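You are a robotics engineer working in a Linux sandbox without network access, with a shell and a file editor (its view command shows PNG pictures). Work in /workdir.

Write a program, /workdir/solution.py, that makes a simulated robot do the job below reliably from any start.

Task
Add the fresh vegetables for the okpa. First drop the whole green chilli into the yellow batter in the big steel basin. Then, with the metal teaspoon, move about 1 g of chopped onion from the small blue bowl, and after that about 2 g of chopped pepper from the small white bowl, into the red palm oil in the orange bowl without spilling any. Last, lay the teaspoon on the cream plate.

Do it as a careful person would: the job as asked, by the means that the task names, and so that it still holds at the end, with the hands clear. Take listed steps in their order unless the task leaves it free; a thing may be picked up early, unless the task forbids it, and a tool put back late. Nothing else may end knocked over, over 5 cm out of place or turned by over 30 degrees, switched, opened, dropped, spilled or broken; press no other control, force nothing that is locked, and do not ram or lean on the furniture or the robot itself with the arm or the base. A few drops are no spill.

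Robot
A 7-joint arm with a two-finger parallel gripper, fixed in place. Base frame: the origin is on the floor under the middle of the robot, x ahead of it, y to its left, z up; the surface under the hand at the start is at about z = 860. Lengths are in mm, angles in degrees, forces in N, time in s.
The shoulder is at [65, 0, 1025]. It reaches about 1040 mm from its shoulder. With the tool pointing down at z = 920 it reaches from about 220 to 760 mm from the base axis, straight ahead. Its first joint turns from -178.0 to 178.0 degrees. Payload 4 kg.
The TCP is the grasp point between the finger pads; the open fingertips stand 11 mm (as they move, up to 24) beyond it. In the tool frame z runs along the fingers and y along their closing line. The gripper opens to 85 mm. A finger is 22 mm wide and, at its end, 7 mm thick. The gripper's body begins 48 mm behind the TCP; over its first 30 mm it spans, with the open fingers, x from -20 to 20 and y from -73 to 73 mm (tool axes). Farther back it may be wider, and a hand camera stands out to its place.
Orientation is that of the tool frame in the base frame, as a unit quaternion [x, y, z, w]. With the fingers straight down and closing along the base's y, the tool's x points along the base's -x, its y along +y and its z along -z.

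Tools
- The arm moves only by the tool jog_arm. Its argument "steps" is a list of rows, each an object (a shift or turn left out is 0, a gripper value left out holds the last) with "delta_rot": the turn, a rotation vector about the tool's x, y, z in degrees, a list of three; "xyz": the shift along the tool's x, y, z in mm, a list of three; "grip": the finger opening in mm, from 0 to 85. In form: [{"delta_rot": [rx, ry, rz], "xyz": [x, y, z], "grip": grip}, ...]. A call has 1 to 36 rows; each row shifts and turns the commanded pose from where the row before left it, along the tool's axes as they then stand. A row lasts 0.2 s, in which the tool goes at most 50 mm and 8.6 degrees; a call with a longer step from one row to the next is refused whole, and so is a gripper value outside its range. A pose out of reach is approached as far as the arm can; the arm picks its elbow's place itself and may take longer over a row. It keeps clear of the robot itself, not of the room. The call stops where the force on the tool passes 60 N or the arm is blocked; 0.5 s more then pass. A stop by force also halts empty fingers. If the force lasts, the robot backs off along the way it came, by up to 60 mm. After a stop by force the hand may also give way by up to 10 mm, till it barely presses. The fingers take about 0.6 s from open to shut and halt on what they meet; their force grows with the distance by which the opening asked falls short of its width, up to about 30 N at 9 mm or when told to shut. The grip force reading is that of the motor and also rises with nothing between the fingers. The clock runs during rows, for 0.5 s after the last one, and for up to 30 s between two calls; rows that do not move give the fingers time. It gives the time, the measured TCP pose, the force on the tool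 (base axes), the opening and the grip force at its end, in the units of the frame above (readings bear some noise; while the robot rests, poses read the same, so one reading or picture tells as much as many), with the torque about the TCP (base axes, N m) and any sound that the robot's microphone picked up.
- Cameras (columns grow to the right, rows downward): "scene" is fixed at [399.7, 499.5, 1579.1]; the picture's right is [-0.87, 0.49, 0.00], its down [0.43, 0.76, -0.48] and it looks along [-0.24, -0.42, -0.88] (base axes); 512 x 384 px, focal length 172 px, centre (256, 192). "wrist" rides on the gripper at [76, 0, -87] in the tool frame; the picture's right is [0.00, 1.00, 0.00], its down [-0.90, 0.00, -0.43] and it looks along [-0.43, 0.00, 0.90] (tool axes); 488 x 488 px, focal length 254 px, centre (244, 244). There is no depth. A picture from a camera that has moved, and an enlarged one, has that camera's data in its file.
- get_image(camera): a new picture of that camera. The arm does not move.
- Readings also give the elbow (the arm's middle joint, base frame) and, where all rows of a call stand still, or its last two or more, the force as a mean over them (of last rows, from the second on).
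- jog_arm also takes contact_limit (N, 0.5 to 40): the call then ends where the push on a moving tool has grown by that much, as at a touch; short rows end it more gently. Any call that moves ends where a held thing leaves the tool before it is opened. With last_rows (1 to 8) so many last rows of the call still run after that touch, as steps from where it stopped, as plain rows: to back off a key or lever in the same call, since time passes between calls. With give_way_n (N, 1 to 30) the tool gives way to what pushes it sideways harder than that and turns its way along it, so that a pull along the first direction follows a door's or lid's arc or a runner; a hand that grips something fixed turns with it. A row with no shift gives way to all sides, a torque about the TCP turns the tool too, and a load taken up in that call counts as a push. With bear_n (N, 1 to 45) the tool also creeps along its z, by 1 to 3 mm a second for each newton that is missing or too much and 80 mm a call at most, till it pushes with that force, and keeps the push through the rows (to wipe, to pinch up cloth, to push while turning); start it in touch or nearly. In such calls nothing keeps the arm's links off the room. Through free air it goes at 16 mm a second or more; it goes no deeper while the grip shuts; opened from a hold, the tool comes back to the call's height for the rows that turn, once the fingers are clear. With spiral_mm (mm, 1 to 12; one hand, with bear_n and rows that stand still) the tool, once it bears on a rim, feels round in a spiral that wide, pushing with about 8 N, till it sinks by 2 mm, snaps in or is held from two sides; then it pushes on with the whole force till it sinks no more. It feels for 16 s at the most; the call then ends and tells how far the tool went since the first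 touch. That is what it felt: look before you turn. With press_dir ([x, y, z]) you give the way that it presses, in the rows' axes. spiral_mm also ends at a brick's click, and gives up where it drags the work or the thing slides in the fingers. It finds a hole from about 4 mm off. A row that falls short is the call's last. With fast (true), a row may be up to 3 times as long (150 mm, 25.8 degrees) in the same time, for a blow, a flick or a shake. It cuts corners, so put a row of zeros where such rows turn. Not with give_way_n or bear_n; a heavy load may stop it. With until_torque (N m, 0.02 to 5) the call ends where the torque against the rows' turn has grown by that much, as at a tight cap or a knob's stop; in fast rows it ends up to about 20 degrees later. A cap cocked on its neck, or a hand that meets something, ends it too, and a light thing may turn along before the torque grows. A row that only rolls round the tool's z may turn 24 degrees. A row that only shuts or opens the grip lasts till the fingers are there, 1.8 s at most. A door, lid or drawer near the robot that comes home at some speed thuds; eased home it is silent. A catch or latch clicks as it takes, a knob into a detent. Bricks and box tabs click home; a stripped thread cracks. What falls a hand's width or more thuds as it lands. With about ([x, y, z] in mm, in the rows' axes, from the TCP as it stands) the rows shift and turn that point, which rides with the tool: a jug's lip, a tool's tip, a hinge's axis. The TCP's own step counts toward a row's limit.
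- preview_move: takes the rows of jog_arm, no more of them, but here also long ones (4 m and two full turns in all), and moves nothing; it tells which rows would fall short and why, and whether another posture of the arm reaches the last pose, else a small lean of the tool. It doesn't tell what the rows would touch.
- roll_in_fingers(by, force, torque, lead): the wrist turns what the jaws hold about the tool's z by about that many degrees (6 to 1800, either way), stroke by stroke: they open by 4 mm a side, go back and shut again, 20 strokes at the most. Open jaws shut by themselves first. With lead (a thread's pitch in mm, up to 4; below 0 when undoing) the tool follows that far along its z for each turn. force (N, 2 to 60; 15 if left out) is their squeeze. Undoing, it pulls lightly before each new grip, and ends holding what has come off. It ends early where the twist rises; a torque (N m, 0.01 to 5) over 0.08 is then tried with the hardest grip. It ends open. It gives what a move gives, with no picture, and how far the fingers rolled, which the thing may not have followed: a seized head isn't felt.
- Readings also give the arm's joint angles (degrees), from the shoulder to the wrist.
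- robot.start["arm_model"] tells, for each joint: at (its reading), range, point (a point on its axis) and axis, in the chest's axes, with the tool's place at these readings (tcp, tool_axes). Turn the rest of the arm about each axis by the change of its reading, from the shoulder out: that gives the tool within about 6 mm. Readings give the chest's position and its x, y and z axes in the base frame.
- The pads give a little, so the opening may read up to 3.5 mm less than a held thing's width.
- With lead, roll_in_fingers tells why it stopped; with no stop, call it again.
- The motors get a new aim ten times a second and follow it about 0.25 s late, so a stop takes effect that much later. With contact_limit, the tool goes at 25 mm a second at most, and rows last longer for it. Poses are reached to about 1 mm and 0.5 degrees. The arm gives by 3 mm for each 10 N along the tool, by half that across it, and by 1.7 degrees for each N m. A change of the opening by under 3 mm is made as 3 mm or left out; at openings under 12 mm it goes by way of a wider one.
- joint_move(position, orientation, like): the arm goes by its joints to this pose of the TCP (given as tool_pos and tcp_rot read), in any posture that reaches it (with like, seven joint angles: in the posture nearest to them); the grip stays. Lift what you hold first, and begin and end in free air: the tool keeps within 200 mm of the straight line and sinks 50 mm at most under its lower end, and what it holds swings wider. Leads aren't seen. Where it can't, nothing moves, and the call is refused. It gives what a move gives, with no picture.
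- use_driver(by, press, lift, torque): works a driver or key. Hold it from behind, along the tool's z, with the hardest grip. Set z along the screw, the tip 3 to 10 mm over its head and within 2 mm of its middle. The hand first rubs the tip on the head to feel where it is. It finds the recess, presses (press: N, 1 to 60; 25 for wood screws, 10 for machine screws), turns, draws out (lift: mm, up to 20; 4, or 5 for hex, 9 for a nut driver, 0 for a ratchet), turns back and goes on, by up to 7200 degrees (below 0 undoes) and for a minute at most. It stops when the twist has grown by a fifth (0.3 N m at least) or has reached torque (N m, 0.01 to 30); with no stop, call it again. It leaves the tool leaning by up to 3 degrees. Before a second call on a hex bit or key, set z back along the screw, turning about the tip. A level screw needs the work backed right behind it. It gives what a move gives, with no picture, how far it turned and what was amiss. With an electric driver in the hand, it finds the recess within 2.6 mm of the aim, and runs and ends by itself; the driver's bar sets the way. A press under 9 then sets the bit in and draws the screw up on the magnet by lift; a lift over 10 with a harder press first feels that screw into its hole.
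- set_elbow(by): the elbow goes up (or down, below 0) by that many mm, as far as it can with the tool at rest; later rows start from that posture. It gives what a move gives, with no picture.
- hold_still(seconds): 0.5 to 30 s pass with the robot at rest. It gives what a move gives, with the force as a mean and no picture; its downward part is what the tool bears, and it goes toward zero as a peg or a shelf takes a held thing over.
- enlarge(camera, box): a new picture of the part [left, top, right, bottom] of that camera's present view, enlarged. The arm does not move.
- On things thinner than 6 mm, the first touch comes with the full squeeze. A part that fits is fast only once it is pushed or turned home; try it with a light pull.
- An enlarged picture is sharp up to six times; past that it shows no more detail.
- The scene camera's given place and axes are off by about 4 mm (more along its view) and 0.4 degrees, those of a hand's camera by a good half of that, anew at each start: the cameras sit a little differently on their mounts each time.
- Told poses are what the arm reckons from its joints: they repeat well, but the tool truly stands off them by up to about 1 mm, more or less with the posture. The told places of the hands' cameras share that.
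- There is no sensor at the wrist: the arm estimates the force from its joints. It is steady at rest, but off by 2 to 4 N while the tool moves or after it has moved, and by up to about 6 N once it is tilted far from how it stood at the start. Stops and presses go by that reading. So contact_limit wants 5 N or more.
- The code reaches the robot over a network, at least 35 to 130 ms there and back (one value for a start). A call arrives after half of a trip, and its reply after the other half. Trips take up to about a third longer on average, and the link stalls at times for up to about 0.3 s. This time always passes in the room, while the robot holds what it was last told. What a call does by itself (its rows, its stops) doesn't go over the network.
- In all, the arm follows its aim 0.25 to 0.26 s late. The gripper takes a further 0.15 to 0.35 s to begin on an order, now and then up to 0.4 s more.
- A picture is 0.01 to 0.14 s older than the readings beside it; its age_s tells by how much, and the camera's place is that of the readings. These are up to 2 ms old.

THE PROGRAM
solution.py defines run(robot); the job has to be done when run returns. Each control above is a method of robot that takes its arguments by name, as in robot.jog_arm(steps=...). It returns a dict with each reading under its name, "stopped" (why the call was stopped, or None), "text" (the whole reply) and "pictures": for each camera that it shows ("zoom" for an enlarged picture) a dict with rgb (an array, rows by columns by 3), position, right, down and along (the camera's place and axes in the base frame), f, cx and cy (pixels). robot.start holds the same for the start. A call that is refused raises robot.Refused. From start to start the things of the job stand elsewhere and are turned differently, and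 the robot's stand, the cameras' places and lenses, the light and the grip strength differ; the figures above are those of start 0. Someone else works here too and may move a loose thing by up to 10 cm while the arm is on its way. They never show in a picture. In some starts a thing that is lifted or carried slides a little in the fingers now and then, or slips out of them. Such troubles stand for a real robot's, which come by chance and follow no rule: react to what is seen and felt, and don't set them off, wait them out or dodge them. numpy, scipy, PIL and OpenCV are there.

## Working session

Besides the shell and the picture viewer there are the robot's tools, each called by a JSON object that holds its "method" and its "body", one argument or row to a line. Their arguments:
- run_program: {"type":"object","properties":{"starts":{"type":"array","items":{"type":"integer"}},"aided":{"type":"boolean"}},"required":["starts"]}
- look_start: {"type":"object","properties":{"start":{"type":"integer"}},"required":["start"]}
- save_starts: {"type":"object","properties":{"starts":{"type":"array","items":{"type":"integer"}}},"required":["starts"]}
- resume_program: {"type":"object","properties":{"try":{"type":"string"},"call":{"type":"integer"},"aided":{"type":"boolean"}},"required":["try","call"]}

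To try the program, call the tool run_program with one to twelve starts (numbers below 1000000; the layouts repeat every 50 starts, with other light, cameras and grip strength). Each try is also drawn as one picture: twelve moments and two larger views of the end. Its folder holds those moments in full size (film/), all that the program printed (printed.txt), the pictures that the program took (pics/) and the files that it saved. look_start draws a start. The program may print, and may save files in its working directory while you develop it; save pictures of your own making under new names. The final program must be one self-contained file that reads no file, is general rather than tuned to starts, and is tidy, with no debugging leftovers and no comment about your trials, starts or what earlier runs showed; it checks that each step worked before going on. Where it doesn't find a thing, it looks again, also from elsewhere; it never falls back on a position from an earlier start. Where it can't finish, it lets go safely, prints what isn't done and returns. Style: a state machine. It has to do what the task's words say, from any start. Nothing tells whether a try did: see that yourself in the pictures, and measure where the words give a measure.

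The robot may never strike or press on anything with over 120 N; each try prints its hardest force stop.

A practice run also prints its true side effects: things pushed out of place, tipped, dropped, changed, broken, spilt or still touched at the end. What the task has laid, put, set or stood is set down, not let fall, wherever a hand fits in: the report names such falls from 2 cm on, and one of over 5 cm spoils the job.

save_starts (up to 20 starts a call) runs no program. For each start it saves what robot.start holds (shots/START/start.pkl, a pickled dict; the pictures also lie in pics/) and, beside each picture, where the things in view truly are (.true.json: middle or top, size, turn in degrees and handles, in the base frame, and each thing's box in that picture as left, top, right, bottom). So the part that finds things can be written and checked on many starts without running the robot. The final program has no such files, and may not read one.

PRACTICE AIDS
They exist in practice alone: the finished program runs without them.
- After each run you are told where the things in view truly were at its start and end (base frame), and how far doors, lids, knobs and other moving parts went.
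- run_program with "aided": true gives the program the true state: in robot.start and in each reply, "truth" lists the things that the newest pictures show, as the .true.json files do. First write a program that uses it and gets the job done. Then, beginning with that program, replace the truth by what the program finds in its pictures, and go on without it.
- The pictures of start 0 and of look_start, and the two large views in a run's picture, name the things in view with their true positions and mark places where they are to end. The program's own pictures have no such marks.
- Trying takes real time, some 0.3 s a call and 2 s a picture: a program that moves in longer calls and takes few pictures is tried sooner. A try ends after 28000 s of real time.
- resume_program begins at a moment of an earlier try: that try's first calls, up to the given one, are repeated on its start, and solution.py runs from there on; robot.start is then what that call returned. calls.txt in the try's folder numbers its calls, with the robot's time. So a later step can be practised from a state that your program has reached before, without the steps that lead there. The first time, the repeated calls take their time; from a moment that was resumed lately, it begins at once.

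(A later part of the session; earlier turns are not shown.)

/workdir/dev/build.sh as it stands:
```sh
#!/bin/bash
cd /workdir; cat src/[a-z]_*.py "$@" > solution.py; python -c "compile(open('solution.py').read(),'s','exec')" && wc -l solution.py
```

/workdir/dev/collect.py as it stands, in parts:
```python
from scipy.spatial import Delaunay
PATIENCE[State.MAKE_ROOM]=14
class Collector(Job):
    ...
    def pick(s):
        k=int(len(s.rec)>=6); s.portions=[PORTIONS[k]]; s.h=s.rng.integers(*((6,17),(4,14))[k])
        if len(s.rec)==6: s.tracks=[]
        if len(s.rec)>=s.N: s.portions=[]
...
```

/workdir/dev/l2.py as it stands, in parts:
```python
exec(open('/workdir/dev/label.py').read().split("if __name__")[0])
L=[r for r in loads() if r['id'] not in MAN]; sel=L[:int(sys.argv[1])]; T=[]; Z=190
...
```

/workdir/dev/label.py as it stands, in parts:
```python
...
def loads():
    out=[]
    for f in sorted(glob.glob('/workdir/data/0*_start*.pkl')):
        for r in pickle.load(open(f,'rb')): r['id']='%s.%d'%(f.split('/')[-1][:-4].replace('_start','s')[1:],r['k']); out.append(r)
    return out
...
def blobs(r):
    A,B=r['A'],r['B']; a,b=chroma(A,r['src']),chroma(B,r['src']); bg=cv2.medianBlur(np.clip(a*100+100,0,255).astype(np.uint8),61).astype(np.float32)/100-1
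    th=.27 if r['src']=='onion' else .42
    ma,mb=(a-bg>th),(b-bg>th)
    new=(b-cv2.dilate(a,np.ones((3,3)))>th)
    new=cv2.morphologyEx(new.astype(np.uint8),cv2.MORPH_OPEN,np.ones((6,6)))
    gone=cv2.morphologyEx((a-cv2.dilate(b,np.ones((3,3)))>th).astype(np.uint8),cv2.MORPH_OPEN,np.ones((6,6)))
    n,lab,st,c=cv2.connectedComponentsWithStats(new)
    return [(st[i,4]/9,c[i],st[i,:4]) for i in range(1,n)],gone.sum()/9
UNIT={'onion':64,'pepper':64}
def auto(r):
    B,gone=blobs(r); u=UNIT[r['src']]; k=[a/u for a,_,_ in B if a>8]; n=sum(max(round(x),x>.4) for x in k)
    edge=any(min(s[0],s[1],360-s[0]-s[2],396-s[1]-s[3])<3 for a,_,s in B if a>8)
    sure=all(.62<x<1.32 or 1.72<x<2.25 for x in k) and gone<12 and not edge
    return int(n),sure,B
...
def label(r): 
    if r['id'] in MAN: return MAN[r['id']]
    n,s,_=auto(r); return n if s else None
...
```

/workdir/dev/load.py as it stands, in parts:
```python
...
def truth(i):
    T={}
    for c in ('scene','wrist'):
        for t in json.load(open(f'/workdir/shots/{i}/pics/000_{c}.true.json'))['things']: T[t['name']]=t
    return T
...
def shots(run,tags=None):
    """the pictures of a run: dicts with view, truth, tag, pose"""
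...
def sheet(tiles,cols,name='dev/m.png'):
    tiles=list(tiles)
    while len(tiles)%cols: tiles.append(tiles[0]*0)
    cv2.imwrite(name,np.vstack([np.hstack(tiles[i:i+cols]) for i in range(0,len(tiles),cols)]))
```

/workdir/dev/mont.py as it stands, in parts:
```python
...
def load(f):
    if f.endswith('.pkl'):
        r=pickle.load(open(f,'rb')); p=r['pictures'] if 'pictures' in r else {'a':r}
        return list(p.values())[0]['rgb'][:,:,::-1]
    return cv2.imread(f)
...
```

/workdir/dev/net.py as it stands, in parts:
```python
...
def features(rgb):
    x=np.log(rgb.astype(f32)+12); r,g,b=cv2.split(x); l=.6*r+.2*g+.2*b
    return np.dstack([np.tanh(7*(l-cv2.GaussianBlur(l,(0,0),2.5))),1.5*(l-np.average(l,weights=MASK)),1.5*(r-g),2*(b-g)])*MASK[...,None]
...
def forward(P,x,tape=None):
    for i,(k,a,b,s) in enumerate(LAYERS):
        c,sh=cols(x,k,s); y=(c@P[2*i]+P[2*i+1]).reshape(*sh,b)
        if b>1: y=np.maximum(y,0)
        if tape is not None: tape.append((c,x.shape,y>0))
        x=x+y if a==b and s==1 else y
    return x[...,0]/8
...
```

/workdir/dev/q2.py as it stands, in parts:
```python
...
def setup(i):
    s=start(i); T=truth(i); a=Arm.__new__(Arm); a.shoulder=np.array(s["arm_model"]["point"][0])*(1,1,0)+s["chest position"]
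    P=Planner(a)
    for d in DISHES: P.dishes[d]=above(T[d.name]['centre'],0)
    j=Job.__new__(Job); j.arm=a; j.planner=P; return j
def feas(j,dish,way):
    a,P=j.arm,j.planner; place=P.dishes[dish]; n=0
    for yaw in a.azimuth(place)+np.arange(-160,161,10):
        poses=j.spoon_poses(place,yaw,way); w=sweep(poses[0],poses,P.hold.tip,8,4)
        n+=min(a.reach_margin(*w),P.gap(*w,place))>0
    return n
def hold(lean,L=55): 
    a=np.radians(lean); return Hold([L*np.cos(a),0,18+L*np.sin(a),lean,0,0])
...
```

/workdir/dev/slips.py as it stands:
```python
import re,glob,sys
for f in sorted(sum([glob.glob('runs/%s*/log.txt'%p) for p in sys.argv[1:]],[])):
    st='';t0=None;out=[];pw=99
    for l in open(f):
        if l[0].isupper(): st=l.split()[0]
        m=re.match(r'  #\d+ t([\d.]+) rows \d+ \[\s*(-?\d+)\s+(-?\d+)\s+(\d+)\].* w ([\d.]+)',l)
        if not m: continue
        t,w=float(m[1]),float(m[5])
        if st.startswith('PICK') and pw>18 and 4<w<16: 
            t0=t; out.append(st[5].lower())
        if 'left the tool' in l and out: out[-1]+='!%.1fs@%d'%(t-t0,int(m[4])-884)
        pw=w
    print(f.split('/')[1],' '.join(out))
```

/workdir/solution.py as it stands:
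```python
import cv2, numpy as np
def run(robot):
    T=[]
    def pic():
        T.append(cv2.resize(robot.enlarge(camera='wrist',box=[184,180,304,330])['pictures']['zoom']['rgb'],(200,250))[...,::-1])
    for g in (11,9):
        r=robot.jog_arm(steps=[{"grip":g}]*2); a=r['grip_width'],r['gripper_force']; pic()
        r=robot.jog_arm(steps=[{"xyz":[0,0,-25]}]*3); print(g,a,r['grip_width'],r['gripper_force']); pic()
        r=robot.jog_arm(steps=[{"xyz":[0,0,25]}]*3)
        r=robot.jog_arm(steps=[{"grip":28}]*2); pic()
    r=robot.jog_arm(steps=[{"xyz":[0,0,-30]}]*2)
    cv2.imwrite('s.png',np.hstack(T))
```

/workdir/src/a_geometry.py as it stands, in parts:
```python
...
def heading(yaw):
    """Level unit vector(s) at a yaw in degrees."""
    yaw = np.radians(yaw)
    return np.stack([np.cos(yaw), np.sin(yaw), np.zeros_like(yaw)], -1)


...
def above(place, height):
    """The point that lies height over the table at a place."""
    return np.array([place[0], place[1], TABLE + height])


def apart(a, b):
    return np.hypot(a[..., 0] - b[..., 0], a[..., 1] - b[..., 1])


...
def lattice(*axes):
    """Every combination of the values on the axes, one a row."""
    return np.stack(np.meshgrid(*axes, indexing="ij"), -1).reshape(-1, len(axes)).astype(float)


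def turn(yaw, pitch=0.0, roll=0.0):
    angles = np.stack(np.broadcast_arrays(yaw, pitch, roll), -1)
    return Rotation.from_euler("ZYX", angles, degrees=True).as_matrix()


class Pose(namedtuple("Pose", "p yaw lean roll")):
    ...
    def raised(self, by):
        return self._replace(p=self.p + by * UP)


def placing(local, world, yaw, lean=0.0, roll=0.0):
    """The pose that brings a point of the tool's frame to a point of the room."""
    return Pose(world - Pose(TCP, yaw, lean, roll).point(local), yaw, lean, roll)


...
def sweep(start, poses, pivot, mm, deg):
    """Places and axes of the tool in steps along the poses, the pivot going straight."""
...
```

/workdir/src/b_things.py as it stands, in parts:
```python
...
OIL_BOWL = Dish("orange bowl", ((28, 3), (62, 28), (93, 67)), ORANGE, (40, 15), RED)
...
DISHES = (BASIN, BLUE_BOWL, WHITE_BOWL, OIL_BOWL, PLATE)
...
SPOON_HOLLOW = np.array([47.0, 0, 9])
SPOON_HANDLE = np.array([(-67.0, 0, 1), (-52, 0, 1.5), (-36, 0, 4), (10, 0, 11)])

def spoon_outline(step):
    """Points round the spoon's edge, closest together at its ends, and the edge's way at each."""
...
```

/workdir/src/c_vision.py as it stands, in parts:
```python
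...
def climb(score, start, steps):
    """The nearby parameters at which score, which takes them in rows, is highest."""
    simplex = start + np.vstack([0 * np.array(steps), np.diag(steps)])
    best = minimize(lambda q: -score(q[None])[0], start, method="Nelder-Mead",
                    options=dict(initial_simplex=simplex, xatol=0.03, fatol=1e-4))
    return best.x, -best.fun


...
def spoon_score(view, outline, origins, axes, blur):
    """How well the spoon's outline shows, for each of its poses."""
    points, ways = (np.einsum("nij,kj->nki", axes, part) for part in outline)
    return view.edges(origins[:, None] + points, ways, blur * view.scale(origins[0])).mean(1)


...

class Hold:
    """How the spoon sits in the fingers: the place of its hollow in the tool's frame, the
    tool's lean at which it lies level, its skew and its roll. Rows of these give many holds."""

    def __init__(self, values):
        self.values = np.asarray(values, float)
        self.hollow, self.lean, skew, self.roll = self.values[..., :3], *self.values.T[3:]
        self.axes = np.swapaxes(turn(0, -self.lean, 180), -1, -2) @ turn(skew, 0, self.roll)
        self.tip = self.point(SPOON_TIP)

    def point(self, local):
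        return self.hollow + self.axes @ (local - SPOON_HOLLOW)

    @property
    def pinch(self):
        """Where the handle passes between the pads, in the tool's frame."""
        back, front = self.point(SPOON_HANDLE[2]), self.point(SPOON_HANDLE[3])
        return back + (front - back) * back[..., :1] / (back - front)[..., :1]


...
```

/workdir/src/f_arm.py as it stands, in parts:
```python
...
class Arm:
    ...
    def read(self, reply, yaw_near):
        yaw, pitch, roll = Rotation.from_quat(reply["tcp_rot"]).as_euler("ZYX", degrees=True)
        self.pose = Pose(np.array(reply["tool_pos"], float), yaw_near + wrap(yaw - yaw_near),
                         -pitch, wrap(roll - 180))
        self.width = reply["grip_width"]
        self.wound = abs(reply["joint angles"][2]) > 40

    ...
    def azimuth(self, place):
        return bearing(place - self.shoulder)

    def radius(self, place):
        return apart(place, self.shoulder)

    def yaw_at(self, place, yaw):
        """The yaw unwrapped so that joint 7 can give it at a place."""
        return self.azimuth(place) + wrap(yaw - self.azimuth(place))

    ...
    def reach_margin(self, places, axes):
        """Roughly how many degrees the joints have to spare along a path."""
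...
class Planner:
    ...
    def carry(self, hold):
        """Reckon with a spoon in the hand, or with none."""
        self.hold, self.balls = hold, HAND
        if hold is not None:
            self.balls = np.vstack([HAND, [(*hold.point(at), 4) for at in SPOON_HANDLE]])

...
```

View /workdir/dev/m.png

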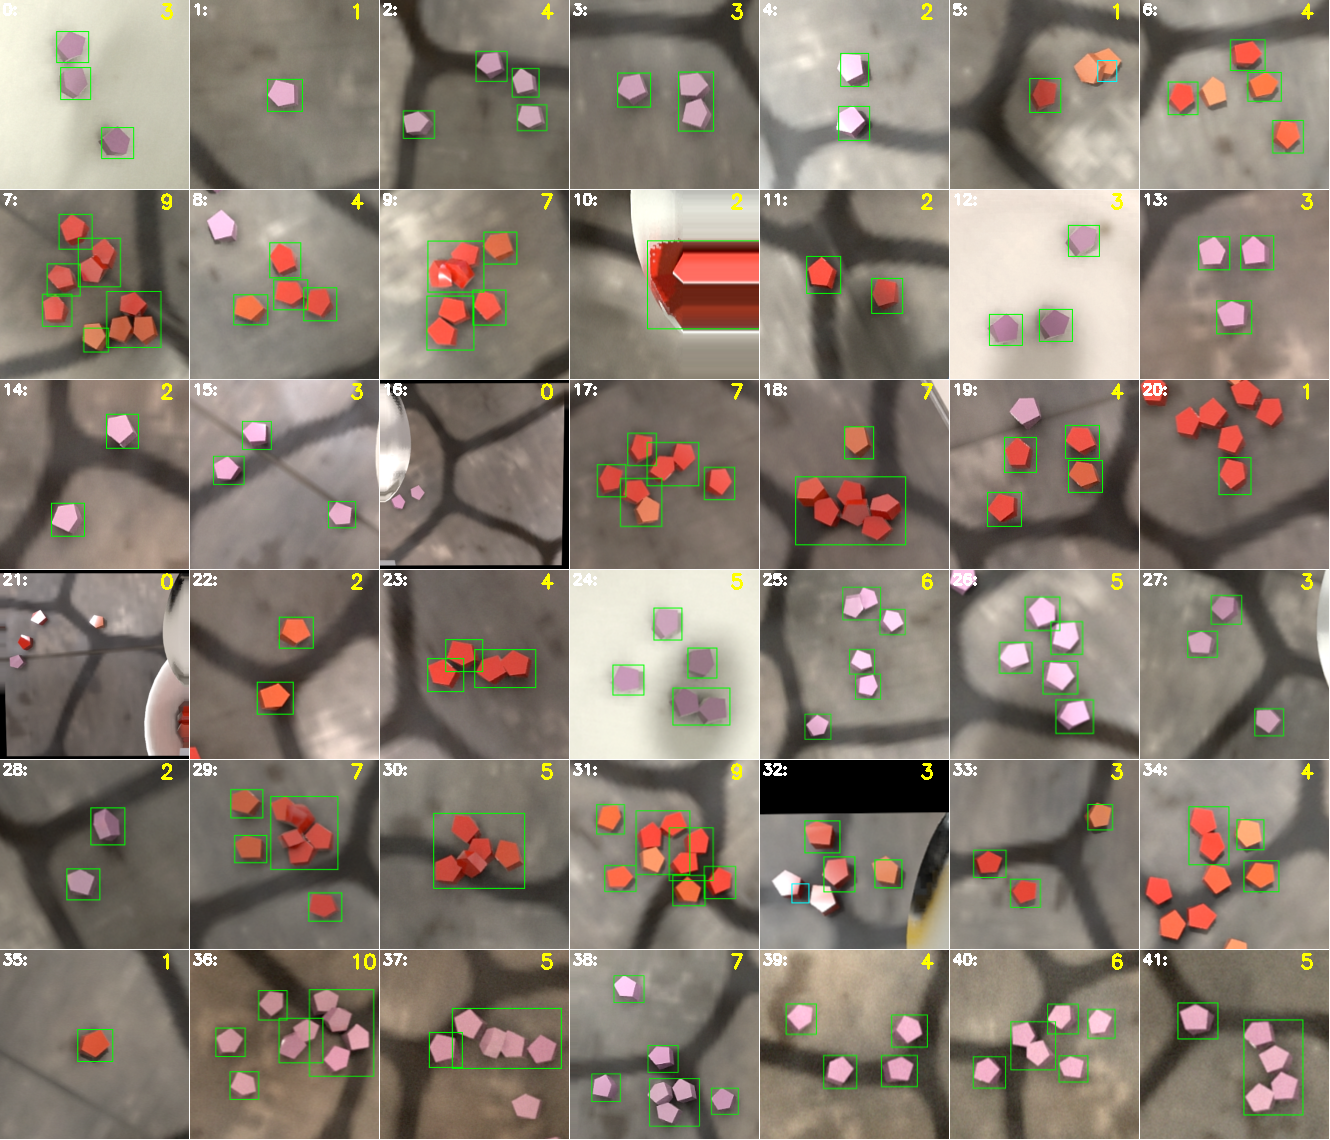

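```bash
cd /workdir; python - <<'E'
s=open('dev/label.py').read()
s=s.replace("""    new=(b-cv2.dilate(a,np.ones((3,3)))>th)
""","""    la,lb=(np.log(cv2.GaussianBlur(x.astype(np.float32),(0,0),.8)[...,0]+10) for x in (A,B))
    dc=b-cv2.dilate(a,np.ones((3,3))); dl=lb-cv2.dilate(la,np.ones((3,3)))-np.median(lb-la)
    new=(dc>th)|((dc>th*.4)&(dl>.2))|(dl>.45)
""")
s=s.replace("return [(st[i,4]/9,c[i],st[i,:4]) for i in range(1,n)],gone.sum()/9","return [(st[i,4]/9,c[i],st[i,:4]) for i in range(1,n) if 8<c[i][0]<345 or st[i,4]>300 and min(st[i,0],360-st[i,0]-st[i,2])>1],gone.sum()/9")
open('dev/label.py','w').write(s)
E
cat > dev/ev.py <<'E'
exec(open('/workdir/dev/label.py').read().split("if __name__")[0]); exec(open('/workdir/dev/net.py').read().split("if __name__")[0].split('\n',1)[1])
def half(im): return cv2.resize(im,(88,136),interpolation=cv2.INTER_AREA)
def predict(P,im):
    h=half(im); X=[features(np.ascontiguousarray(h[6+a:126+a,4+b:84+b][:,::f])) for f in (1,-1) for a,b in ((0,0),(2,2),(-2,-2))]
    return forward(P,np.stack(X)).sum((1,2)).mean()
E
cat > dev/e1.py <<'E'
exec(open('/workdir/dev/ev.py').read())
P=pickle.load(open(sys.argv[1],'rb')); L=loads(); R=[]
for r in L:
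    if len(r['views'])>=3: R.append([auto(r)[0],r['src']=='onion']+[predict(P,v['img']) for v in (r['views'][0],r['views'][1],r['views'][-1])])
R=np.array(R)
for o in (1,0):
    X=R[R[:,1]==o]
    for lo,hi in ((0,0),(1,2),(3,4),(5,6),(7,8),(9,20)):
        Y=X[(X[:,0]>=lo)&(X[:,0]<=hi)]; e=Y[:,2:]-Y[:,:1]; print(o,lo,hi,len(Y),e.mean(0).round(2),e.std(0).round(2),e.mean(1).std().round(2))
print(np.round([predict(P,v['img']) for r in L for v in r['empty']],1))
E
python dev/e1.py data/pre.net
```

```text
1 0 0 7 [0.38 0.3  0.32] [0.58 0.43 0.46] 0.49
1 1 2 21 [ 0.71 -0.17 -0.09] [1.17 0.58 0.59] 0.69
1 3 4 33 [0.67 0.3  0.21] [0.72 0.69 0.68] 0.59
1 5 6 14 [ 0.48 -0.41 -0.43] [1.67 1.08 1.08] 1.05
1 7 8 10 [-0.32 -0.54 -0.63] [1.86 1.41 1.28] 1.28
1 9 20 5 [-2.47 -3.95 -4.17] [2.68 1.88 1.46] 1.92
0 0 0 2 [0.08 0.03 0.02] [0.04 0.   0.  ] 0.02
0 1 2 16 [ 0.56 -0.56 -0.29] [0.47 0.49 0.56] 0.32
0 3 4 23 [ 0.33 -1.02 -0.7 ] [1.23 1.26 1.35] 1.14
0 5 6 19 [-0.39 -1.52 -1.13] [1.76 1.33 1.47] 1.34
0 7 8 16 [-0.8  -2.3  -1.69] [1.74 1.95 2.08] 1.75
0 9 20 15 [-3.45 -4.27 -4.62] [2.19 1.81 2.2 ] 1.88
[0.  0.  0.  0.  0.  0.  0.  0.  0.  0.  0.1 0.1 0.  0.  0.  0.  0.  0.  0.  0.  0.  0.  0.  0.  0.  0.  0.  0.  0.  0.  0.  0.  0.  0.  0.  0.  0.  0.  0.1 0.  0.7 0.  0.  0.  0.4 0.  0.  0.  0.
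 2.7 0.  0.  0.  0.  0.  0.  0.  0.  0.1 0.1 0.  0.  0.  0.  0.  0.  0.  0.  0.1 0. ]
```

```bash
cd /workdir; sed -i 's/    N=14/    N=20/; s/len(s.rec)>=6/len(s.rec)>=9/; s/len(s.rec)==6/len(s.rec)==9/; s/((6,17),(4,14))/((7,18),(4,12))/' dev/collect.py; sed -i 's/^PATIENCE\[State.MAKE_ROOM\]=14/PATIENCE.update({State.MAKE_ROOM:20,State.COUNT:45,State.POUR:45,State.SCOOP:70})/' dev/collect.py; dev/build.sh dev/hooks.py dev/trace.py dev/collect.py; df -h /workdir | tail -1; du -sh runs
```

```text
1345 solution.py
/dev/vda        252G  4.7G   77G   6% /
1.9G	runs
```

{"method": "run_program", "body": {
  "starts": [22,23,24,25,26,27,28,29],
  "aided": true
}}

```text
start 22: the program ran to its end; ended at 1068 s after 709 calls; force stops 0; side effects: spilled 8 ml or g; spilled 8 ml, and the words allow no drop; something was spilt; picture: runs/036_start22/film.png
truly, at the start (base frame, mm): chilli pepper middle [394.0, 684.0, 866.0], turned -168.0 degrees; steel basin middle [637.0, 597.0, 910.0], turned -45.0 degrees; teaspoon middle [274.0, 299.0, 867.0], turned 83.0 degrees; blue bowl middle [225.0, 467.0, 884.0], turned 83.0 degrees; orange bowl middle [558.0, 290.0, 893.0], turned -45.0 degrees; white bowl middle [407.0, 403.0, 884.0], turned -131.0 degrees; cream plate middle [645.0, -44.0, 879.0], turned 37.0 degrees; wooden stirring stick middle [0.0, 679.0, 866.0], turned -45.0 degrees
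truly, at the end (base frame, mm): steel basin middle [637.0, 597.0, 910.0], turned -45.0 degrees; teaspoon middle [641.0, -45.0, 877.0], turned -43.0 degrees; blue bowl middle [227.0, 468.0, 884.0], turned 84.0 degrees; orange bowl middle [558.0, 290.0, 893.0], turned -45.0 degrees; white bowl middle [409.0, 400.0, 884.0], turned -131.0 degrees; cream plate middle [640.0, -47.0, 879.0], turned 31.0 degrees; pink spoon middle [824.0, -159.0, 867.0], turned -45.0 degrees; kettle lid middle [854.0, 273.0, 1004.0], turned 116.0 degrees
truly, parts that move: left counter cupboard door turns from 0 (shut) to 108 (open) degrees: 0 at the start, 0 to 0 on the way, 0 at the end
PICK_SPOON: stopped in row 5: the held thing left the tool; the commanded pose is now the measured one
POUR: no clear way was found
20 True

start 23: the program ran to its end; ended at 758 s after 464 calls; force stops 0; side effects: spilled 7 ml or g; spilled 7 ml, and the words allow no drop; something was spilt; picture: runs/036_start23/film.png
truly, at the start (base frame, mm): chilli pepper middle [305.0, 653.0, 866.0], turned 6.0 degrees; steel basin middle [615.0, 676.0, 910.0], turned 46.0 degrees; teaspoon middle [284.0, 232.0, 867.0], turned -43.0 degrees; blue bowl middle [250.0, 549.0, 884.0], turned 35.0 degrees; orange bowl middle [523.0, 255.0, 893.0], turned -45.0 degrees; white bowl middle [348.0, 354.0, 884.0], turned 22.0 degrees; cream plate middle [603.0, -62.0, 879.0], turned 50.0 degrees
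truly, at the end (base frame, mm): steel basin middle [615.0, 676.0, 910.0], turned 46.0 degrees; teaspoon middle [606.0, -62.0, 876.0], turned 140.0 degrees; blue bowl middle [250.0, 549.0, 884.0], turned 35.0 degrees; orange bowl middle [523.0, 255.0, 893.0], turned -45.0 degrees; white bowl middle [351.0, 351.0, 884.0], turned 23.0 degrees; cream plate middle [603.0, -62.0, 879.0], turned 50.0 degrees; pink spoon middle [789.0, -195.0, 867.0], turned -45.0 degrees
truly, parts that move: top counter drawer slides from 0 (shut) to 475 (open) mm: 0 at the start, 0 to 0 on the way, 0 at the end; blender speed dial turns from 0 (shut) to 80 (open) degrees: 0 at the start, 0 to 0 on the way, 0 at the end
20 True

start 24: the program ran to its end; ended at 1000 s after 715 calls; force stops 0; side effects: spilled 7 ml or g; spilled 7 ml, and the words allow no drop; something was spilt; picture: runs/036_start24/film.png
truly, at the start (base frame, mm): chilli pepper middle [288.0, 504.0, 866.0], turned -72.0 degrees; steel basin middle [612.0, 685.0, 910.0], turned 139.0 degrees; teaspoon middle [447.0, 19.0, 867.0], turned -7.0 degrees; blue bowl middle [193.0, 299.0, 884.0], turned -113.0 degrees; orange bowl middle [559.0, 219.0, 893.0], turned -45.0 degrees; white bowl middle [431.0, 409.0, 884.0], turned 80.0 degrees; cream plate middle [607.0, -80.0, 879.0], turned -43.0 degrees
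truly, at the end (base frame, mm): steel basin middle [612.0, 685.0, 910.0], turned 139.0 degrees; teaspoon middle [607.0, -82.0, 876.0], turned -41.0 degrees; blue bowl middle [196.0, 299.0, 884.0], turned -115.0 degrees; orange bowl middle [559.0, 219.0, 893.0], turned -45.0 degrees; white bowl middle [431.0, 409.0, 884.0], turned 79.0 degrees; cream plate middle [607.0, -80.0, 879.0], turned -43.0 degrees; kettle lid middle [854.0, 203.0, 1004.0], turned 116.0 degrees; pink spoon middle [824.0, -230.0, 867.0], turned -45.0 degrees
truly, parts that move: second counter drawer slides from 0 (shut) to 475 (open) mm: 0 at the start, 0 to 0 on the way, 0 at the end
SCOOP: no clear way was found
20 True

start 25: the program ran to its end; ended at 254 s after 207 calls; force stops 0; side effects: none; picture: runs/036_start25/film.png
truly, at the start (base frame, mm): chilli pepper middle [194.0, 633.0, 866.0], turned 144.0 degrees; steel basin middle [601.0, 561.0, 910.0], turned -45.0 degrees; teaspoon middle [298.0, 268.0, 867.0], turned 49.0 degrees; blue bowl middle [187.0, 403.0, 884.0], turned 134.0 degrees; orange bowl middle [374.0, 151.0, 893.0], turned -42.0 degrees; white bowl middle [285.0, 497.0, 884.0], turned 38.0 degrees; cream plate middle [570.0, -21.0, 879.0], turned 139.0 degrees
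truly, at the end (base frame, mm): steel basin middle [601.0, 561.0, 910.0], turned -45.0 degrees; teaspoon middle [298.0, 268.0, 867.0], turned 49.0 degrees; blue bowl middle [187.0, 403.0, 884.0], turned 134.0 degrees; orange bowl middle [374.0, 151.0, 893.0], turned -42.0 degrees; white bowl middle [285.0, 497.0, 884.0], turned 38.0 degrees; cream plate middle [570.0, -21.0, 879.0], turned 139.0 degrees
PICK_SPOON: no clear way was found
PICK_SPOON: no clear way was found
PICK_SPOON: no clear way was found
PICK_SPOON: no clear way was found
PICK_SPOON: no clear way was found
PICK_SPOON: no clear way was found
PICK_SPOON: no clear way was found
PICK_SPOON: no clear way was found
PICK_SPOON: no clear way was found
PICK_SPOON: no clear way was found
PICK_SPOON: no clear way was found
PICK_SPOON: no clear way was found
PICK_SPOON: no clear way was found
PICK_SPOON: no clear way was found
PICK_SPOON: no clear way was found
PICK_SPOON: no clear way was found
PICK_SPOON: no clear way was found
PICK_SPOON: no clear way was found
PICK_SPOON: no clear way was found
PICK_SPOON: no clear way was found
PICK_SPOON: no clear way was found
0 False

start 26: the program ran to its end; ended at 901 s after 607 calls; force stops 0; side effects: spilled 6 ml or g; spilled 6 ml, and the words allow no drop; something was spilt; picture: runs/036_start26/film.png
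truly, at the start (base frame, mm): chilli pepper middle [466.0, 276.0, 866.0], turned 141.0 degrees; steel basin middle [811.0, 10.0, 910.0], turned -79.0 degrees; teaspoon middle [296.0, -68.0, 867.0], turned -137.0 degrees; blue bowl middle [354.0, 96.0, 884.0], turned -34.0 degrees; orange bowl middle [500.0, -240.0, 893.0], turned -90.0 degrees; white bowl middle [531.0, -52.0, 884.0], turned 80.0 degrees; cream plate middle [363.0, -494.0, 879.0], turned -177.0 degrees
truly, at the end (base frame, mm): steel basin middle [811.0, 10.0, 910.0], turned -79.0 degrees; teaspoon middle [503.0, -28.0, 900.0], turned -38.0 degrees; blue bowl middle [352.0, 98.0, 884.0], turned -33.0 degrees; orange bowl middle [500.0, -240.0, 893.0], turned -90.0 degrees; white bowl middle [531.0, -51.0, 884.0], turned 80.0 degrees; cream plate middle [363.0, -494.0, 879.0], turned -177.0 degrees
truly, parts that move: second counter drawer slides from 0 (shut) to 475 (open) mm: 0 at the start, 0 to 0 on the way, 0 at the end
PICK_SPOON: stopped in row 7: the held thing left the tool; the commanded pose is now the measured one
POUR: no clear way was found
SCOOP: stopped in row 13: the held thing left the tool; the commanded pose is now the measured one
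PICK_SPOON: the teaspoon was not found
14 False

start 27: the program ran to its end; ended at 783 s after 482 calls; force stops 0; side effects: spilled 9 ml or g; spilled 9 ml, and the words allow no drop; something was spilt; picture: runs/036_start27/film.png
truly, at the start (base frame, mm): chilli pepper middle [339.0, 712.0, 866.0], turned 126.0 degrees; steel basin middle [631.0, 624.0, 910.0], turned 48.0 degrees; teaspoon middle [258.0, 264.0, 867.0], turned 125.0 degrees; blue bowl middle [217.0, 593.0, 884.0], turned 33.0 degrees; orange bowl middle [523.0, 255.0, 893.0], turned -45.0 degrees; white bowl middle [394.0, 405.0, 884.0], turned -36.0 degrees; cream plate middle [585.0, -68.0, 879.0], turned 45.0 degrees; wooden stirring stick middle [-35.0, 643.0, 866.0], turned -45.0 degrees
truly, at the end (base frame, mm): steel basin middle [631.0, 624.0, 910.0], turned 48.0 degrees; teaspoon middle [584.0, -67.0, 876.0], turned -69.0 degrees; blue bowl middle [217.0, 593.0, 884.0], turned 33.0 degrees; orange bowl middle [523.0, 255.0, 893.0], turned -45.0 degrees; white bowl middle [394.0, 404.0, 884.0], turned -32.0 degrees; cream plate middle [584.0, -68.0, 879.0], turned 43.0 degrees; kettle lid middle [819.0, 238.0, 1004.0], turned 116.0 degrees; pink spoon middle [789.0, -195.0, 867.0], turned -45.0 degrees; aluminium kettle middle [801.0, 275.0, 986.0], turned 116.0 degrees
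truly, parts that move: blender speed dial turns from 0 (shut) to 80 (open) degrees: 0 at the start, 0 to 0 on the way, 0 at the end
POUR: no clear way was found
20 True

start 28: the program ran to its end; ended at 1129 s after 807 calls; force stops 0; side effects: spilled 9 ml or g; spilled 9 ml, and the words allow no drop; something was spilt; picture: runs/036_start28/film.png
truly, at the start (base frame, mm): chilli pepper middle [243.0, 585.0, 866.0], turned 135.0 degrees; steel basin middle [674.0, 632.0, 910.0], turned -127.0 degrees; teaspoon middle [387.0, 180.0, 867.0], turned -73.0 degrees; blue bowl middle [247.0, 423.0, 884.0], turned -124.0 degrees; orange bowl middle [594.0, 255.0, 893.0], turned -45.0 degrees; white bowl middle [450.0, 364.0, 884.0], turned -126.0 degrees; cream plate middle [663.0, -46.0, 879.0], turned 88.0 degrees
truly, at the end (base frame, mm): steel basin middle [674.0, 632.0, 910.0], turned -127.0 degrees; teaspoon middle [662.0, -46.0, 876.0], turned 75.0 degrees; blue bowl middle [248.0, 420.0, 884.0], turned -126.0 degrees; orange bowl middle [594.0, 255.0, 893.0], turned -45.0 degrees; white bowl middle [450.0, 364.0, 884.0], turned -127.0 degrees; cream plate middle [662.0, -47.0, 879.0], turned 87.0 degrees; pink spoon middle [859.0, -194.0, 867.0], turned -45.0 degrees
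truly, parts that move: top counter drawer slides from 0 (shut) to 475 (open) mm: 0 at the start, 0 to 0 on the way, 0 at the end
PICK_SPOON: stopped in row 5: the held thing left the tool; the commanded pose is now the measured one
POUR: no clear way was found
PICK_SPOON: stopped in row 5: the held thing left the tool; the commanded pose is now the measured one
PICK_SPOON: stopped in row 7: the held thing left the tool; the commanded pose is now the measured one
20 True

start 29: the program ran to its end; ended at 574 s after 469 calls; force stops 0; side effects: none; picture: runs/036_start29/film.png
truly, at the start (base frame, mm): chilli pepper middle [421.0, 528.0, 866.0], turned -7.0 degrees; steel basin middle [655.0, 635.0, 910.0], turned -31.0 degrees; teaspoon middle [362.0, 246.0, 867.0], turned -89.0 degrees; blue bowl middle [265.0, 641.0, 884.0], turned 135.0 degrees; orange bowl middle [594.0, 255.0, 893.0], turned -45.0 degrees; white bowl middle [436.0, 357.0, 884.0], turned 135.0 degrees; cream plate middle [694.0, -46.0, 879.0], turned -169.0 degrees
truly, at the end (base frame, mm): steel basin middle [655.0, 635.0, 910.0], turned -31.0 degrees; teaspoon middle [363.0, 247.0, 867.0], turned -89.0 degrees; blue bowl middle [265.0, 641.0, 884.0], turned 135.0 degrees; orange bowl middle [594.0, 255.0, 893.0], turned -45.0 degrees; white bowl middle [436.0, 357.0, 884.0], turned 135.0 degrees; cream plate middle [694.0, -46.0, 879.0], turned -169.0 degrees
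truly, parts that move: top counter drawer slides from 0 (shut) to 475 (open) mm: 0 at the start, 0 to 0 on the way, 0 at the end
SCOOP: no clear way was found
SCOOP: no clear way was found
SCOOP: no clear way was found
SCOOP: no clear way was found
SCOOP: no clear way was found
SCOOP: no clear way was found
SCOOP: no clear way was found
SCOOP: no clear way was found
SCOOP: no clear way was found
SCOOP: no clear way was found
SCOOP: no clear way was found
SCOOP: no clear way was found
SCOOP: no clear way was found
SCOOP: no clear way was found
SCOOP: no clear way was found
SCOOP: no clear way was found
SCOOP: no clear way was found
0 False
```

```bash
cd /workdir; (python dev/ds.py runs/036_* &) ; awk '/PICK_SPOON/{f=1} f' runs/036_start25/log.txt | head -24 | cut -c1-110; echo; awk '/^SCOOP/{f=1} f' runs/036_start29/log.txt | head -16 | cut -c1-110; python dev/slips.py 036
```

```text
PICK_SPOON load 0 {}
  #42 t68.6 rows 2 [ 593  554 1018] 105 12 -21 F [-1  0 -2] w 20.1 j [48 50  5 59]  
  #44 t72.3 rows 14 [ 259  226 1169] 48 12 0 F [-1  1 -1] w 20.1 j [ 64 -11  11  -3]  
  #45 picture
    fit_spoon r-1 q0.79 err [ 0.2  0.7 -7. ] tilt 0
MAKE_ROOM load 0 {}
RECOVER load 0 {}
  #47 t76.2 rows 2 [ 260  226 1169] 48 12 0 F [-1  1 -1] w 26.0 j [ 64 -11  11  -3]  
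  #48 t77.7 rows 4 [ 325  301 1169] 48 9 0 F [-1  0 -1] w 26.0 j [61  4 14  2]  
  #49 joint_move t79.2 [52  4  4 80 -1 85  1] None
PICK_SPOON load 0 {}
  #50 t80.6 rows 2 [ 325  300 1169] 48 10 0 F [-2  0 -2] w 20.1 j [52  4  4  1]  
  #52 t82.0 rows 3 [ 261  227 1170] 48 12 0 F [-1  0 -2] w 20.1 j [ 46 -10  -2   1]  
  #53 picture
    fit_spoon r-1 q0.80 err [-0.3  0.8 -7. ] tilt 0
MAKE_ROOM load 0 {}
RECOVER load 0 {}
  #55 t85.7 rows 2 [ 261  227 1170] 48 12 0 F [-1 -1 -1] w 26.0 j [ 46 -10  -2   1]  
  #56 t87.1 rows 4 [ 325  300 1170] 48 9 0 F [-1  0 -2] w 26.0 j [46  5 -2  0]  
  #57 joint_move t87.9 [46  5 -2 80  0 86  0] None
PICK_SPOON load 0 {}
  #58 t89.4 rows 2 [ 325  300 1170] 48 10 0 F [-2  1 -1] w 20.1 j [46  5 -2  0]  
  #60 t90.7 rows 3 [ 261  226 1169] 48 12 0 F [-2  1 -1] w 20.1 j [ 45 -10  -2   2]  
  #61 picture

SCOOP load 0 {}
MAKE_ROOM load 0 {}
RECOVER load 0 {}
  #59 t93.5 rows 1 [ 364  260 1080] -49 9 0 F [0 0 0] w 6.9 j [ 47  13  -1 -99]  
  #60 joint_move t94.4 [ 47  13  -1  86  10  82 -99] None
SET_DOWN load 0 {}
  #62 t96.1 rows 5 [362 257 998] -88 11 0 F [0 0 3] w 6.9 j [  50   20    5 -136]  
  #63 t97.6 rows 4 [361 258 914] -88 11 0 F [-1  0  3] w 6.9 j [  50   26    5 -137]  
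  #64 picture
    fit_hold #64 [54  0 29 12  0 -1] q0.79 depth 18 | err [1 0 0] pitch 1/1
  #65 t99.8 rows 6 [362 258 888] -88 12 0 F [0 1 2] w 6.9 j [  51   29    6 -138]  
  #66 t101.3 rows 2 [362 258 888] -88 12 0 F [0 1 2] w 20.9 j [  51   29    6 -138]  
  #67 t102.7 rows 4 [362 258 918] -88 12 0 F [-1  0  0] w 20.9 j [  51   26    6 -138]  
  #68 t103.9 rows 3 [ 362  258 1008] -88 12 0 F [-2  0  1] w 20.9 j [  51   20    6 -136]  
PICK_SPOON load 0 {}
  #69 t105.0 rows 2 [ 361  258 1008] -88 12 0 F [-1  1  1] w 20.9 j [  51   20    6 -136]  
036_start22 c s s s s s s s!1.3s@66 s s s
036_start23 c s
036_start24 c s s s s s s s s s
036_start25 c
036_start26 c s s!2.1s@122 s s s s!79.5s@44
036_start27 c s
036_start28 c s s s s s s s s s!1.4s@80 s s s!1.4s@70 s!2.2s@122 s s
036_start29 c s s s s s s s s s s s s s s s s s
```

```bash
cd /workdir; cat > dev/q4.py <<'E'
exec(open('/workdir/dev/q2.py').read().split("if __name__")[0])
import os
def scoopway(h):
    start = 28 - 2.4 * h
    pitch = np.interp(start + 4, STROKE[:6, 0], STROKE[:6, 2])
    return [(10, 110, 0), (10, 75, 0), (start - 8, 58, pitch + 12), (start - 8, 24, pitch + 10),(start + 2, 6, pitch + 4), *STROKE[STROKE[:, 0] > min(start + 4, 24)], *SETTLE]
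for i in range(35):
    try: j=setup(i)
    except Exception as e: print(i,'?',e); continue
    a,P=j.arm,j.planner; T=truth(i); out=[]
    P.carry(None)
    if 'teaspoon' in T:
        place=above(T['teaspoon']['centre'],0); yaw=a.yaw_at(place,T['teaspoon']['yaw']); g=[]
        for lean in (12,6,17,0,22):
            down=placing(HEEL, above(place + GRASP_ALONG * heading(yaw), 0.7), yaw, lean); w=sweep(down.raised(90),[down],TCP,8,4); g.append(min(P.gap(*w),a.reach_margin(*w)*5))
        out.append('spoon r%d tw%d gap%d'%(a.radius(place),yaw-a.azimuth(place),max(g)))
    P.carry(hold(12))
    for d in (BLUE_BOWL,WHITE_BOWL): out.append('r%d:%d/%d'%(a.radius(P.dishes[d]),feas(j,d,scoopway(5)),feas(j,d,scoopway(14))))
    out.append('oil r%d plate r%d'%(a.radius(P.dishes[OIL_BOWL]),a.radius(P.dishes[PLATE])))
    print(i,*out)
E
python dev/q4.py;  n=$(grep -n "left the tool" runs/036_start26/log.txt | tail -1 | cut -d: -f1); head -$n runs/036_start26/log.txt | grep -E "fit_hold|left the" | tail -7 | cut -c1-100
```

```text
0 spoon r323 tw51 gap45 r495:19/17 r520:10/8 oil r564 plate r629
1 spoon r313 tw130 gap45 r505:18/16 r489:18/16 oil r500 plate r554
2 spoon r338 tw177 gap45 r645:4/4 r517:12/10 oil r545 plate r619
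3 spoon r455 tw-126 gap44 r570:10/10 r462:21/16 oil r565 plate r626
4 spoon r332 tw-71 gap45 r489:18/16 r494:12/10 oil r564 plate r640
5 spoon r354 tw-3 gap45 r447:22/22 r535:9/7 oil r576 plate r590
6 spoon r310 tw59 gap45 r577:10/8 r480:17/13 oil r564 plate r643
7 spoon r324 tw93 gap45 r487:20/18 r536:13/11 oil r513 plate r678
8 spoon r338 tw-101 gap45 r519:16/14 r474:17/13 oil r544 plate r601
9 spoon r390 tw-77 gap45 r394:20/20 r545:14/12 oil r528 plate r584
10 spoon r362 tw131 gap45 r580:10/8 r553:9/7 oil r591 plate r595
11 spoon r348 tw-59 gap45 r365:20/20 r538:14/12 oil r591 plate r603
12 spoon r363 tw165 gap45 r577:8/8 r519:10/8 oil r528 plate r535
13 spoon r313 tw43 gap45 r276:18/18 r466:19/14 oil r527 plate r641
14 spoon r352 tw98 gap45 r599:8/8 r467:23/18 oil r528 plate r507
15 spoon r321 tw135 gap45 r584:10/8 r492:20/18 oil r544 plate r582
16 spoon r343 tw-72 gap45 r398:20/20 r584:10/8 oil r591 plate r622
17 spoon r434 tw-152 gap44 r299:18/18 r487:17/15 oil r581 plate r623
18 spoon r343 tw28 gap45 r367:20/20 r297:18/18 oil r528 plate r531
19 spoon r351 tw-103 gap37 r591:10/8 r440:18/18 oil r544 plate r589
20 spoon r362 tw-179 gap45 r557:12/12 r517:12/10 oil r544 plate r602
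21 spoon r296 tw73 gap45 r503:18/16 r428:17/17 oil r501 plate r558
22 spoon r367 tw28 gap45 r495:20/18 r531:10/10 oil r576 plate r586
23 spoon r322 tw-88 gap29 r580:10/8 r456:19/15 oil r528 plate r546
24 spoon r387 tw-9 gap45 r327:18/18 r552:14/12 oil r544 plate r552
25 spoon r358 tw0 gap-8 r422:22/22 r545:14/12 oil r348 plate r510
26 spoon r245 tw-120 gap45 r309:18/18 r473:18/14 oil r501 plate r579
27 spoon r330 tw71 gap45 r613:6/6 r524:13/11 oil r528 plate r529
28 spoon r373 tw-101 gap45 r462:25/20 r533:9/9 oil r591 plate r604
29 spoon r389 tw-128 gap37 r672:0/0 r518:13/11 oil r591 plate r635
30 spoon r268 tw-175 gap28 r228:14/14 r437:19/19 oil r457 plate r563
31 spoon r322 tw129 gap45 r505:18/16 r459:25/20 oil r526 plate r599
32 spoon r314 tw75 gap45 r529:14/14 r490:15/13 oil r528 plate r556
33 spoon r369 tw161 gap45 r372:20/20 r524:16/14 oil r565 plate r646
34 spoon r304 tw30 gap45 r598:8/8 r577:8/7 oil r545 plate r618
    fit_hold #521 [51  0 31 15  0 -1] q0.58 depth 18 | err [1 0 1] pitch 2/3
    fit_hold #524 [51  0 31 14  0 -4] q0.74 depth 18 | err [ 1 -1  1] pitch -13/14
    fit_hold #527 [51  0 31 15  0 -3] q0.71 depth 18 | err [ 0 -1  1] pitch -14/15
    fit_hold #531 [49  0 33 17  0 -2] q0.59 depth 18 | err [ 1 -1  0] pitch -12/13
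    fit_hold #531 [49  0 33 17  0 -2] q0.59 depth 18 | err [ 1 -1  0] pitch -12/13
    fit_hold #540 [47  0 34 20  0  1] q0.67 depth 17 | err [ 0  1 -1] pitch 3/4
  #542 t797.7 rows 28 [512 -37 928] -36 -4 0 F [1 0 0] w 0.0 j [ -4  29   3 -27] stopped in row 13: 
```

```bash
cd /workdir; for r in 029_start13 036_start26; do n=$(grep -n "left the tool" runs/$r/log.txt | tail -1 | cut -d: -f1); tail -n +$n runs/$r/log.txt | grep -E "picture" | head -4 | tr '\n' ' '; echo; done; cat > dev/v4.py <<'E'
exec(open('/workdir/dev/load.py').read())
T=[]
for run,n0 in (('runs/029_start13',0),('runs/036_start26',542)):
    S=[d for d in shots(run,['pick_spoon']) if d['n']>n0 and d['T'].get('teaspoon',{}).get('centre',[0,0,0])[2]>880][:3]
    for d in S: T.append(cv2.resize(d['pic']['rgb'][...,::-1],(400,400),interpolation=cv2.INTER_AREA))
    print(S[0]['T']['teaspoon'])
sheet(T,3)
E
python dev/v4.py
```

```text
  #62 picture   #65 picture   #66 picture   #69 picture 
  #550 picture   #553 picture   #554 picture   #557 picture 
{'name': 'teaspoon', 'centre': [291.0, -212.0, 987.0], 'size': [140.0, 29.0, 14.0], 'yaw': 1.0, 'tilt': 1, 'foot_top_z': [979.0, 995.0], 'handles': [[272.0, -213.0, 987.0]]}
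{'name': 'teaspoon', 'centre': [503.0, -28.0, 900.0], 'size': [140.0, 29.0, 14.0], 'yaw': -38.0, 'tilt': 31, 'foot_top_z': [858.0, 943.0], 'handles': [[490.0, -17.0, 910.0]]}
```

View /workdir/dev/m.png

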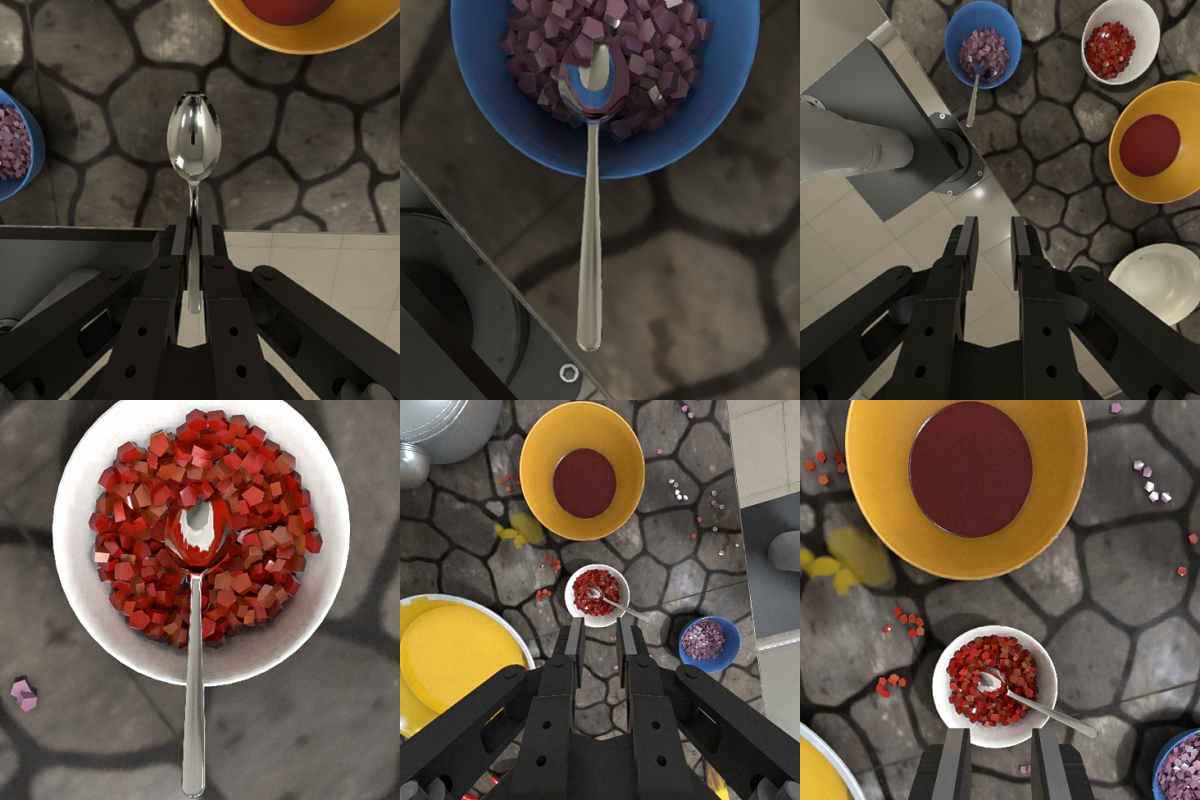

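```bash
cd /workdir; python - <<'E'
p='src/b_things.py'; s=open(p).read()
s=s.replace('''SPOON_HANDLE = np.array''','''SPOON_UNDERSIDE = np.array([(-70, 0), (-52, 0.5), (-30, 4), (17, 12), (25, 11), (33, 4), (47, 0),
                            (60, 2), (70, 5.5)])
SPOON_BALANCE = 8
SPOON_HANDLE = np.array''')
s+='''

def ground(points, dishes):
    """The height of what a falling spoon would come to rest on at each of the points."""
    return np.max([np.interp(apart(points, place), *np.vstack([dish.wall, np.add(
        dish.wall[-1], (3, 0))]).T, right=0) for dish, place in dishes.items()], 0)


def resting(places, yaw, dishes):
    """The height and the pitch at which the spoon would rest at each place, among the dishes."""
    span, pitches = np.arange(-69, 70, 3), np.arange(-42, 43, 3)
    floor = ground(places[:, None] + np.outer(span, heading(yaw)), dishes)
    underside = [np.insert(SPOON_UNDERSIDE, 1, 0, 1) @ axes.T for axes in turn(0, pitches)]
    heights = np.array([(floor - np.interp(span, *line.T[::2], np.inf, np.inf)).max(1)
                        for line in underside])
    lowest = np.argmin(heights - SPOON_BALANCE * np.sin(np.radians(pitches))[:, None], 0)
    return heights[lowest, np.arange(len(places))], pitches[lowest]
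'''
open(p,'w').write(s)
p='src/c_vision.py'; s=open(p).read()
s=s.replace('''class Hold:''','''def find_propped_spoon(views, place, dishes):
    """The spoon in, on or against a dish near a place, as its place, yaw, pitch and roll in one
    row, and how well it shows. Its handle counts most, for its hollow may be buried."""
    points, ways = spoon_outline(1.5)
    kept = (points[:, 0] < 25) | (np.arange(len(points)) % 3 == 0)
    outline = points[kept], ways[kept]

    def score(q, blur):
        axes = turn(*q[:, 3:].T)
        return np.mean([spoon_score(view, outline, q[:, :3], axes, blur) for view in views], 0)

    span = np.arange(-105, 106, 3)
    places, tries = above(place, 0) + lattice(span, span, [0]), []
    for yaw in range(0, 360, 3):
        heights, pitches = resting(places, yaw, dishes)
        q = np.c_[places + np.outer(heights, UP), np.full(len(places), yaw), pitches, 0 * pitches]
        q = q[heights > 2]
        if len(q):
            scores = score(q, 1.2)
            tries += [(scores[k], *q[k]) for k in np.argsort(-scores)[:3]]
    fits = [climb(lambda q: score(q, 0.4) - (q[:, 5] / 60) ** 2, np.array(q), (1, 1, 3, 1, 2, 8))
            for _, *q in sorted(tries)[-16:]]
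    return max(fits, key=lambda fit: fit[1], default=(None, 0))


class Hold:''')
open(p,'w').write(s)
E
cat > dev/v5.py <<'E'
exec(open('/workdir/dev/load.py').read())
for run,n0,i in (('runs/029_start13',64,13),('runs/036_start26',552,26)):
    S=[d for d in shots(run,['pick_spoon']) if d['n']>n0 and d['zoom']][:2]; t=S[0]['T']['teaspoon']; T=truth(i)
    D={d:above((S[0]['T'].get(d.name) or T[d.name])['centre'],0) for d in DISHES}
    t0=time.time(); q,ql=find_propped_spoon([d['view'] for d in S],np.array(t['centre'])+(20,-15,0),D)
    print(q.round(1),round(ql,2),(q[:3]+turn(*q[3:])@(0,0,7)).round(),t['centre'],t['yaw'],t['tilt'],'%.1fs'%(time.time()-t0))
    q,ql=find_propped_spoon([d['view'] for d in S],D[OIL_BOWL],D); print(q.round(),ql)
E
python dev/v5.py
```

```text
[290.8 -49.3 903.9  48.8  32.1   3.3] 0.6 [294. -47. 910.] [294.0, -46.0, 909.0] 49.0 32 18.2s
[ 401. -211.  894.    1.  -33.   -0.] 0.1637331972460296
[500.7 -26.4 892.4 322.4  30.7  -1.8] 0.57 [504. -28. 898.] [503.0, -28.0, 900.0] -38.0 31 21.7s
[ 586. -206.  916.  109.   10.    2.] 0.2340905170270038
```

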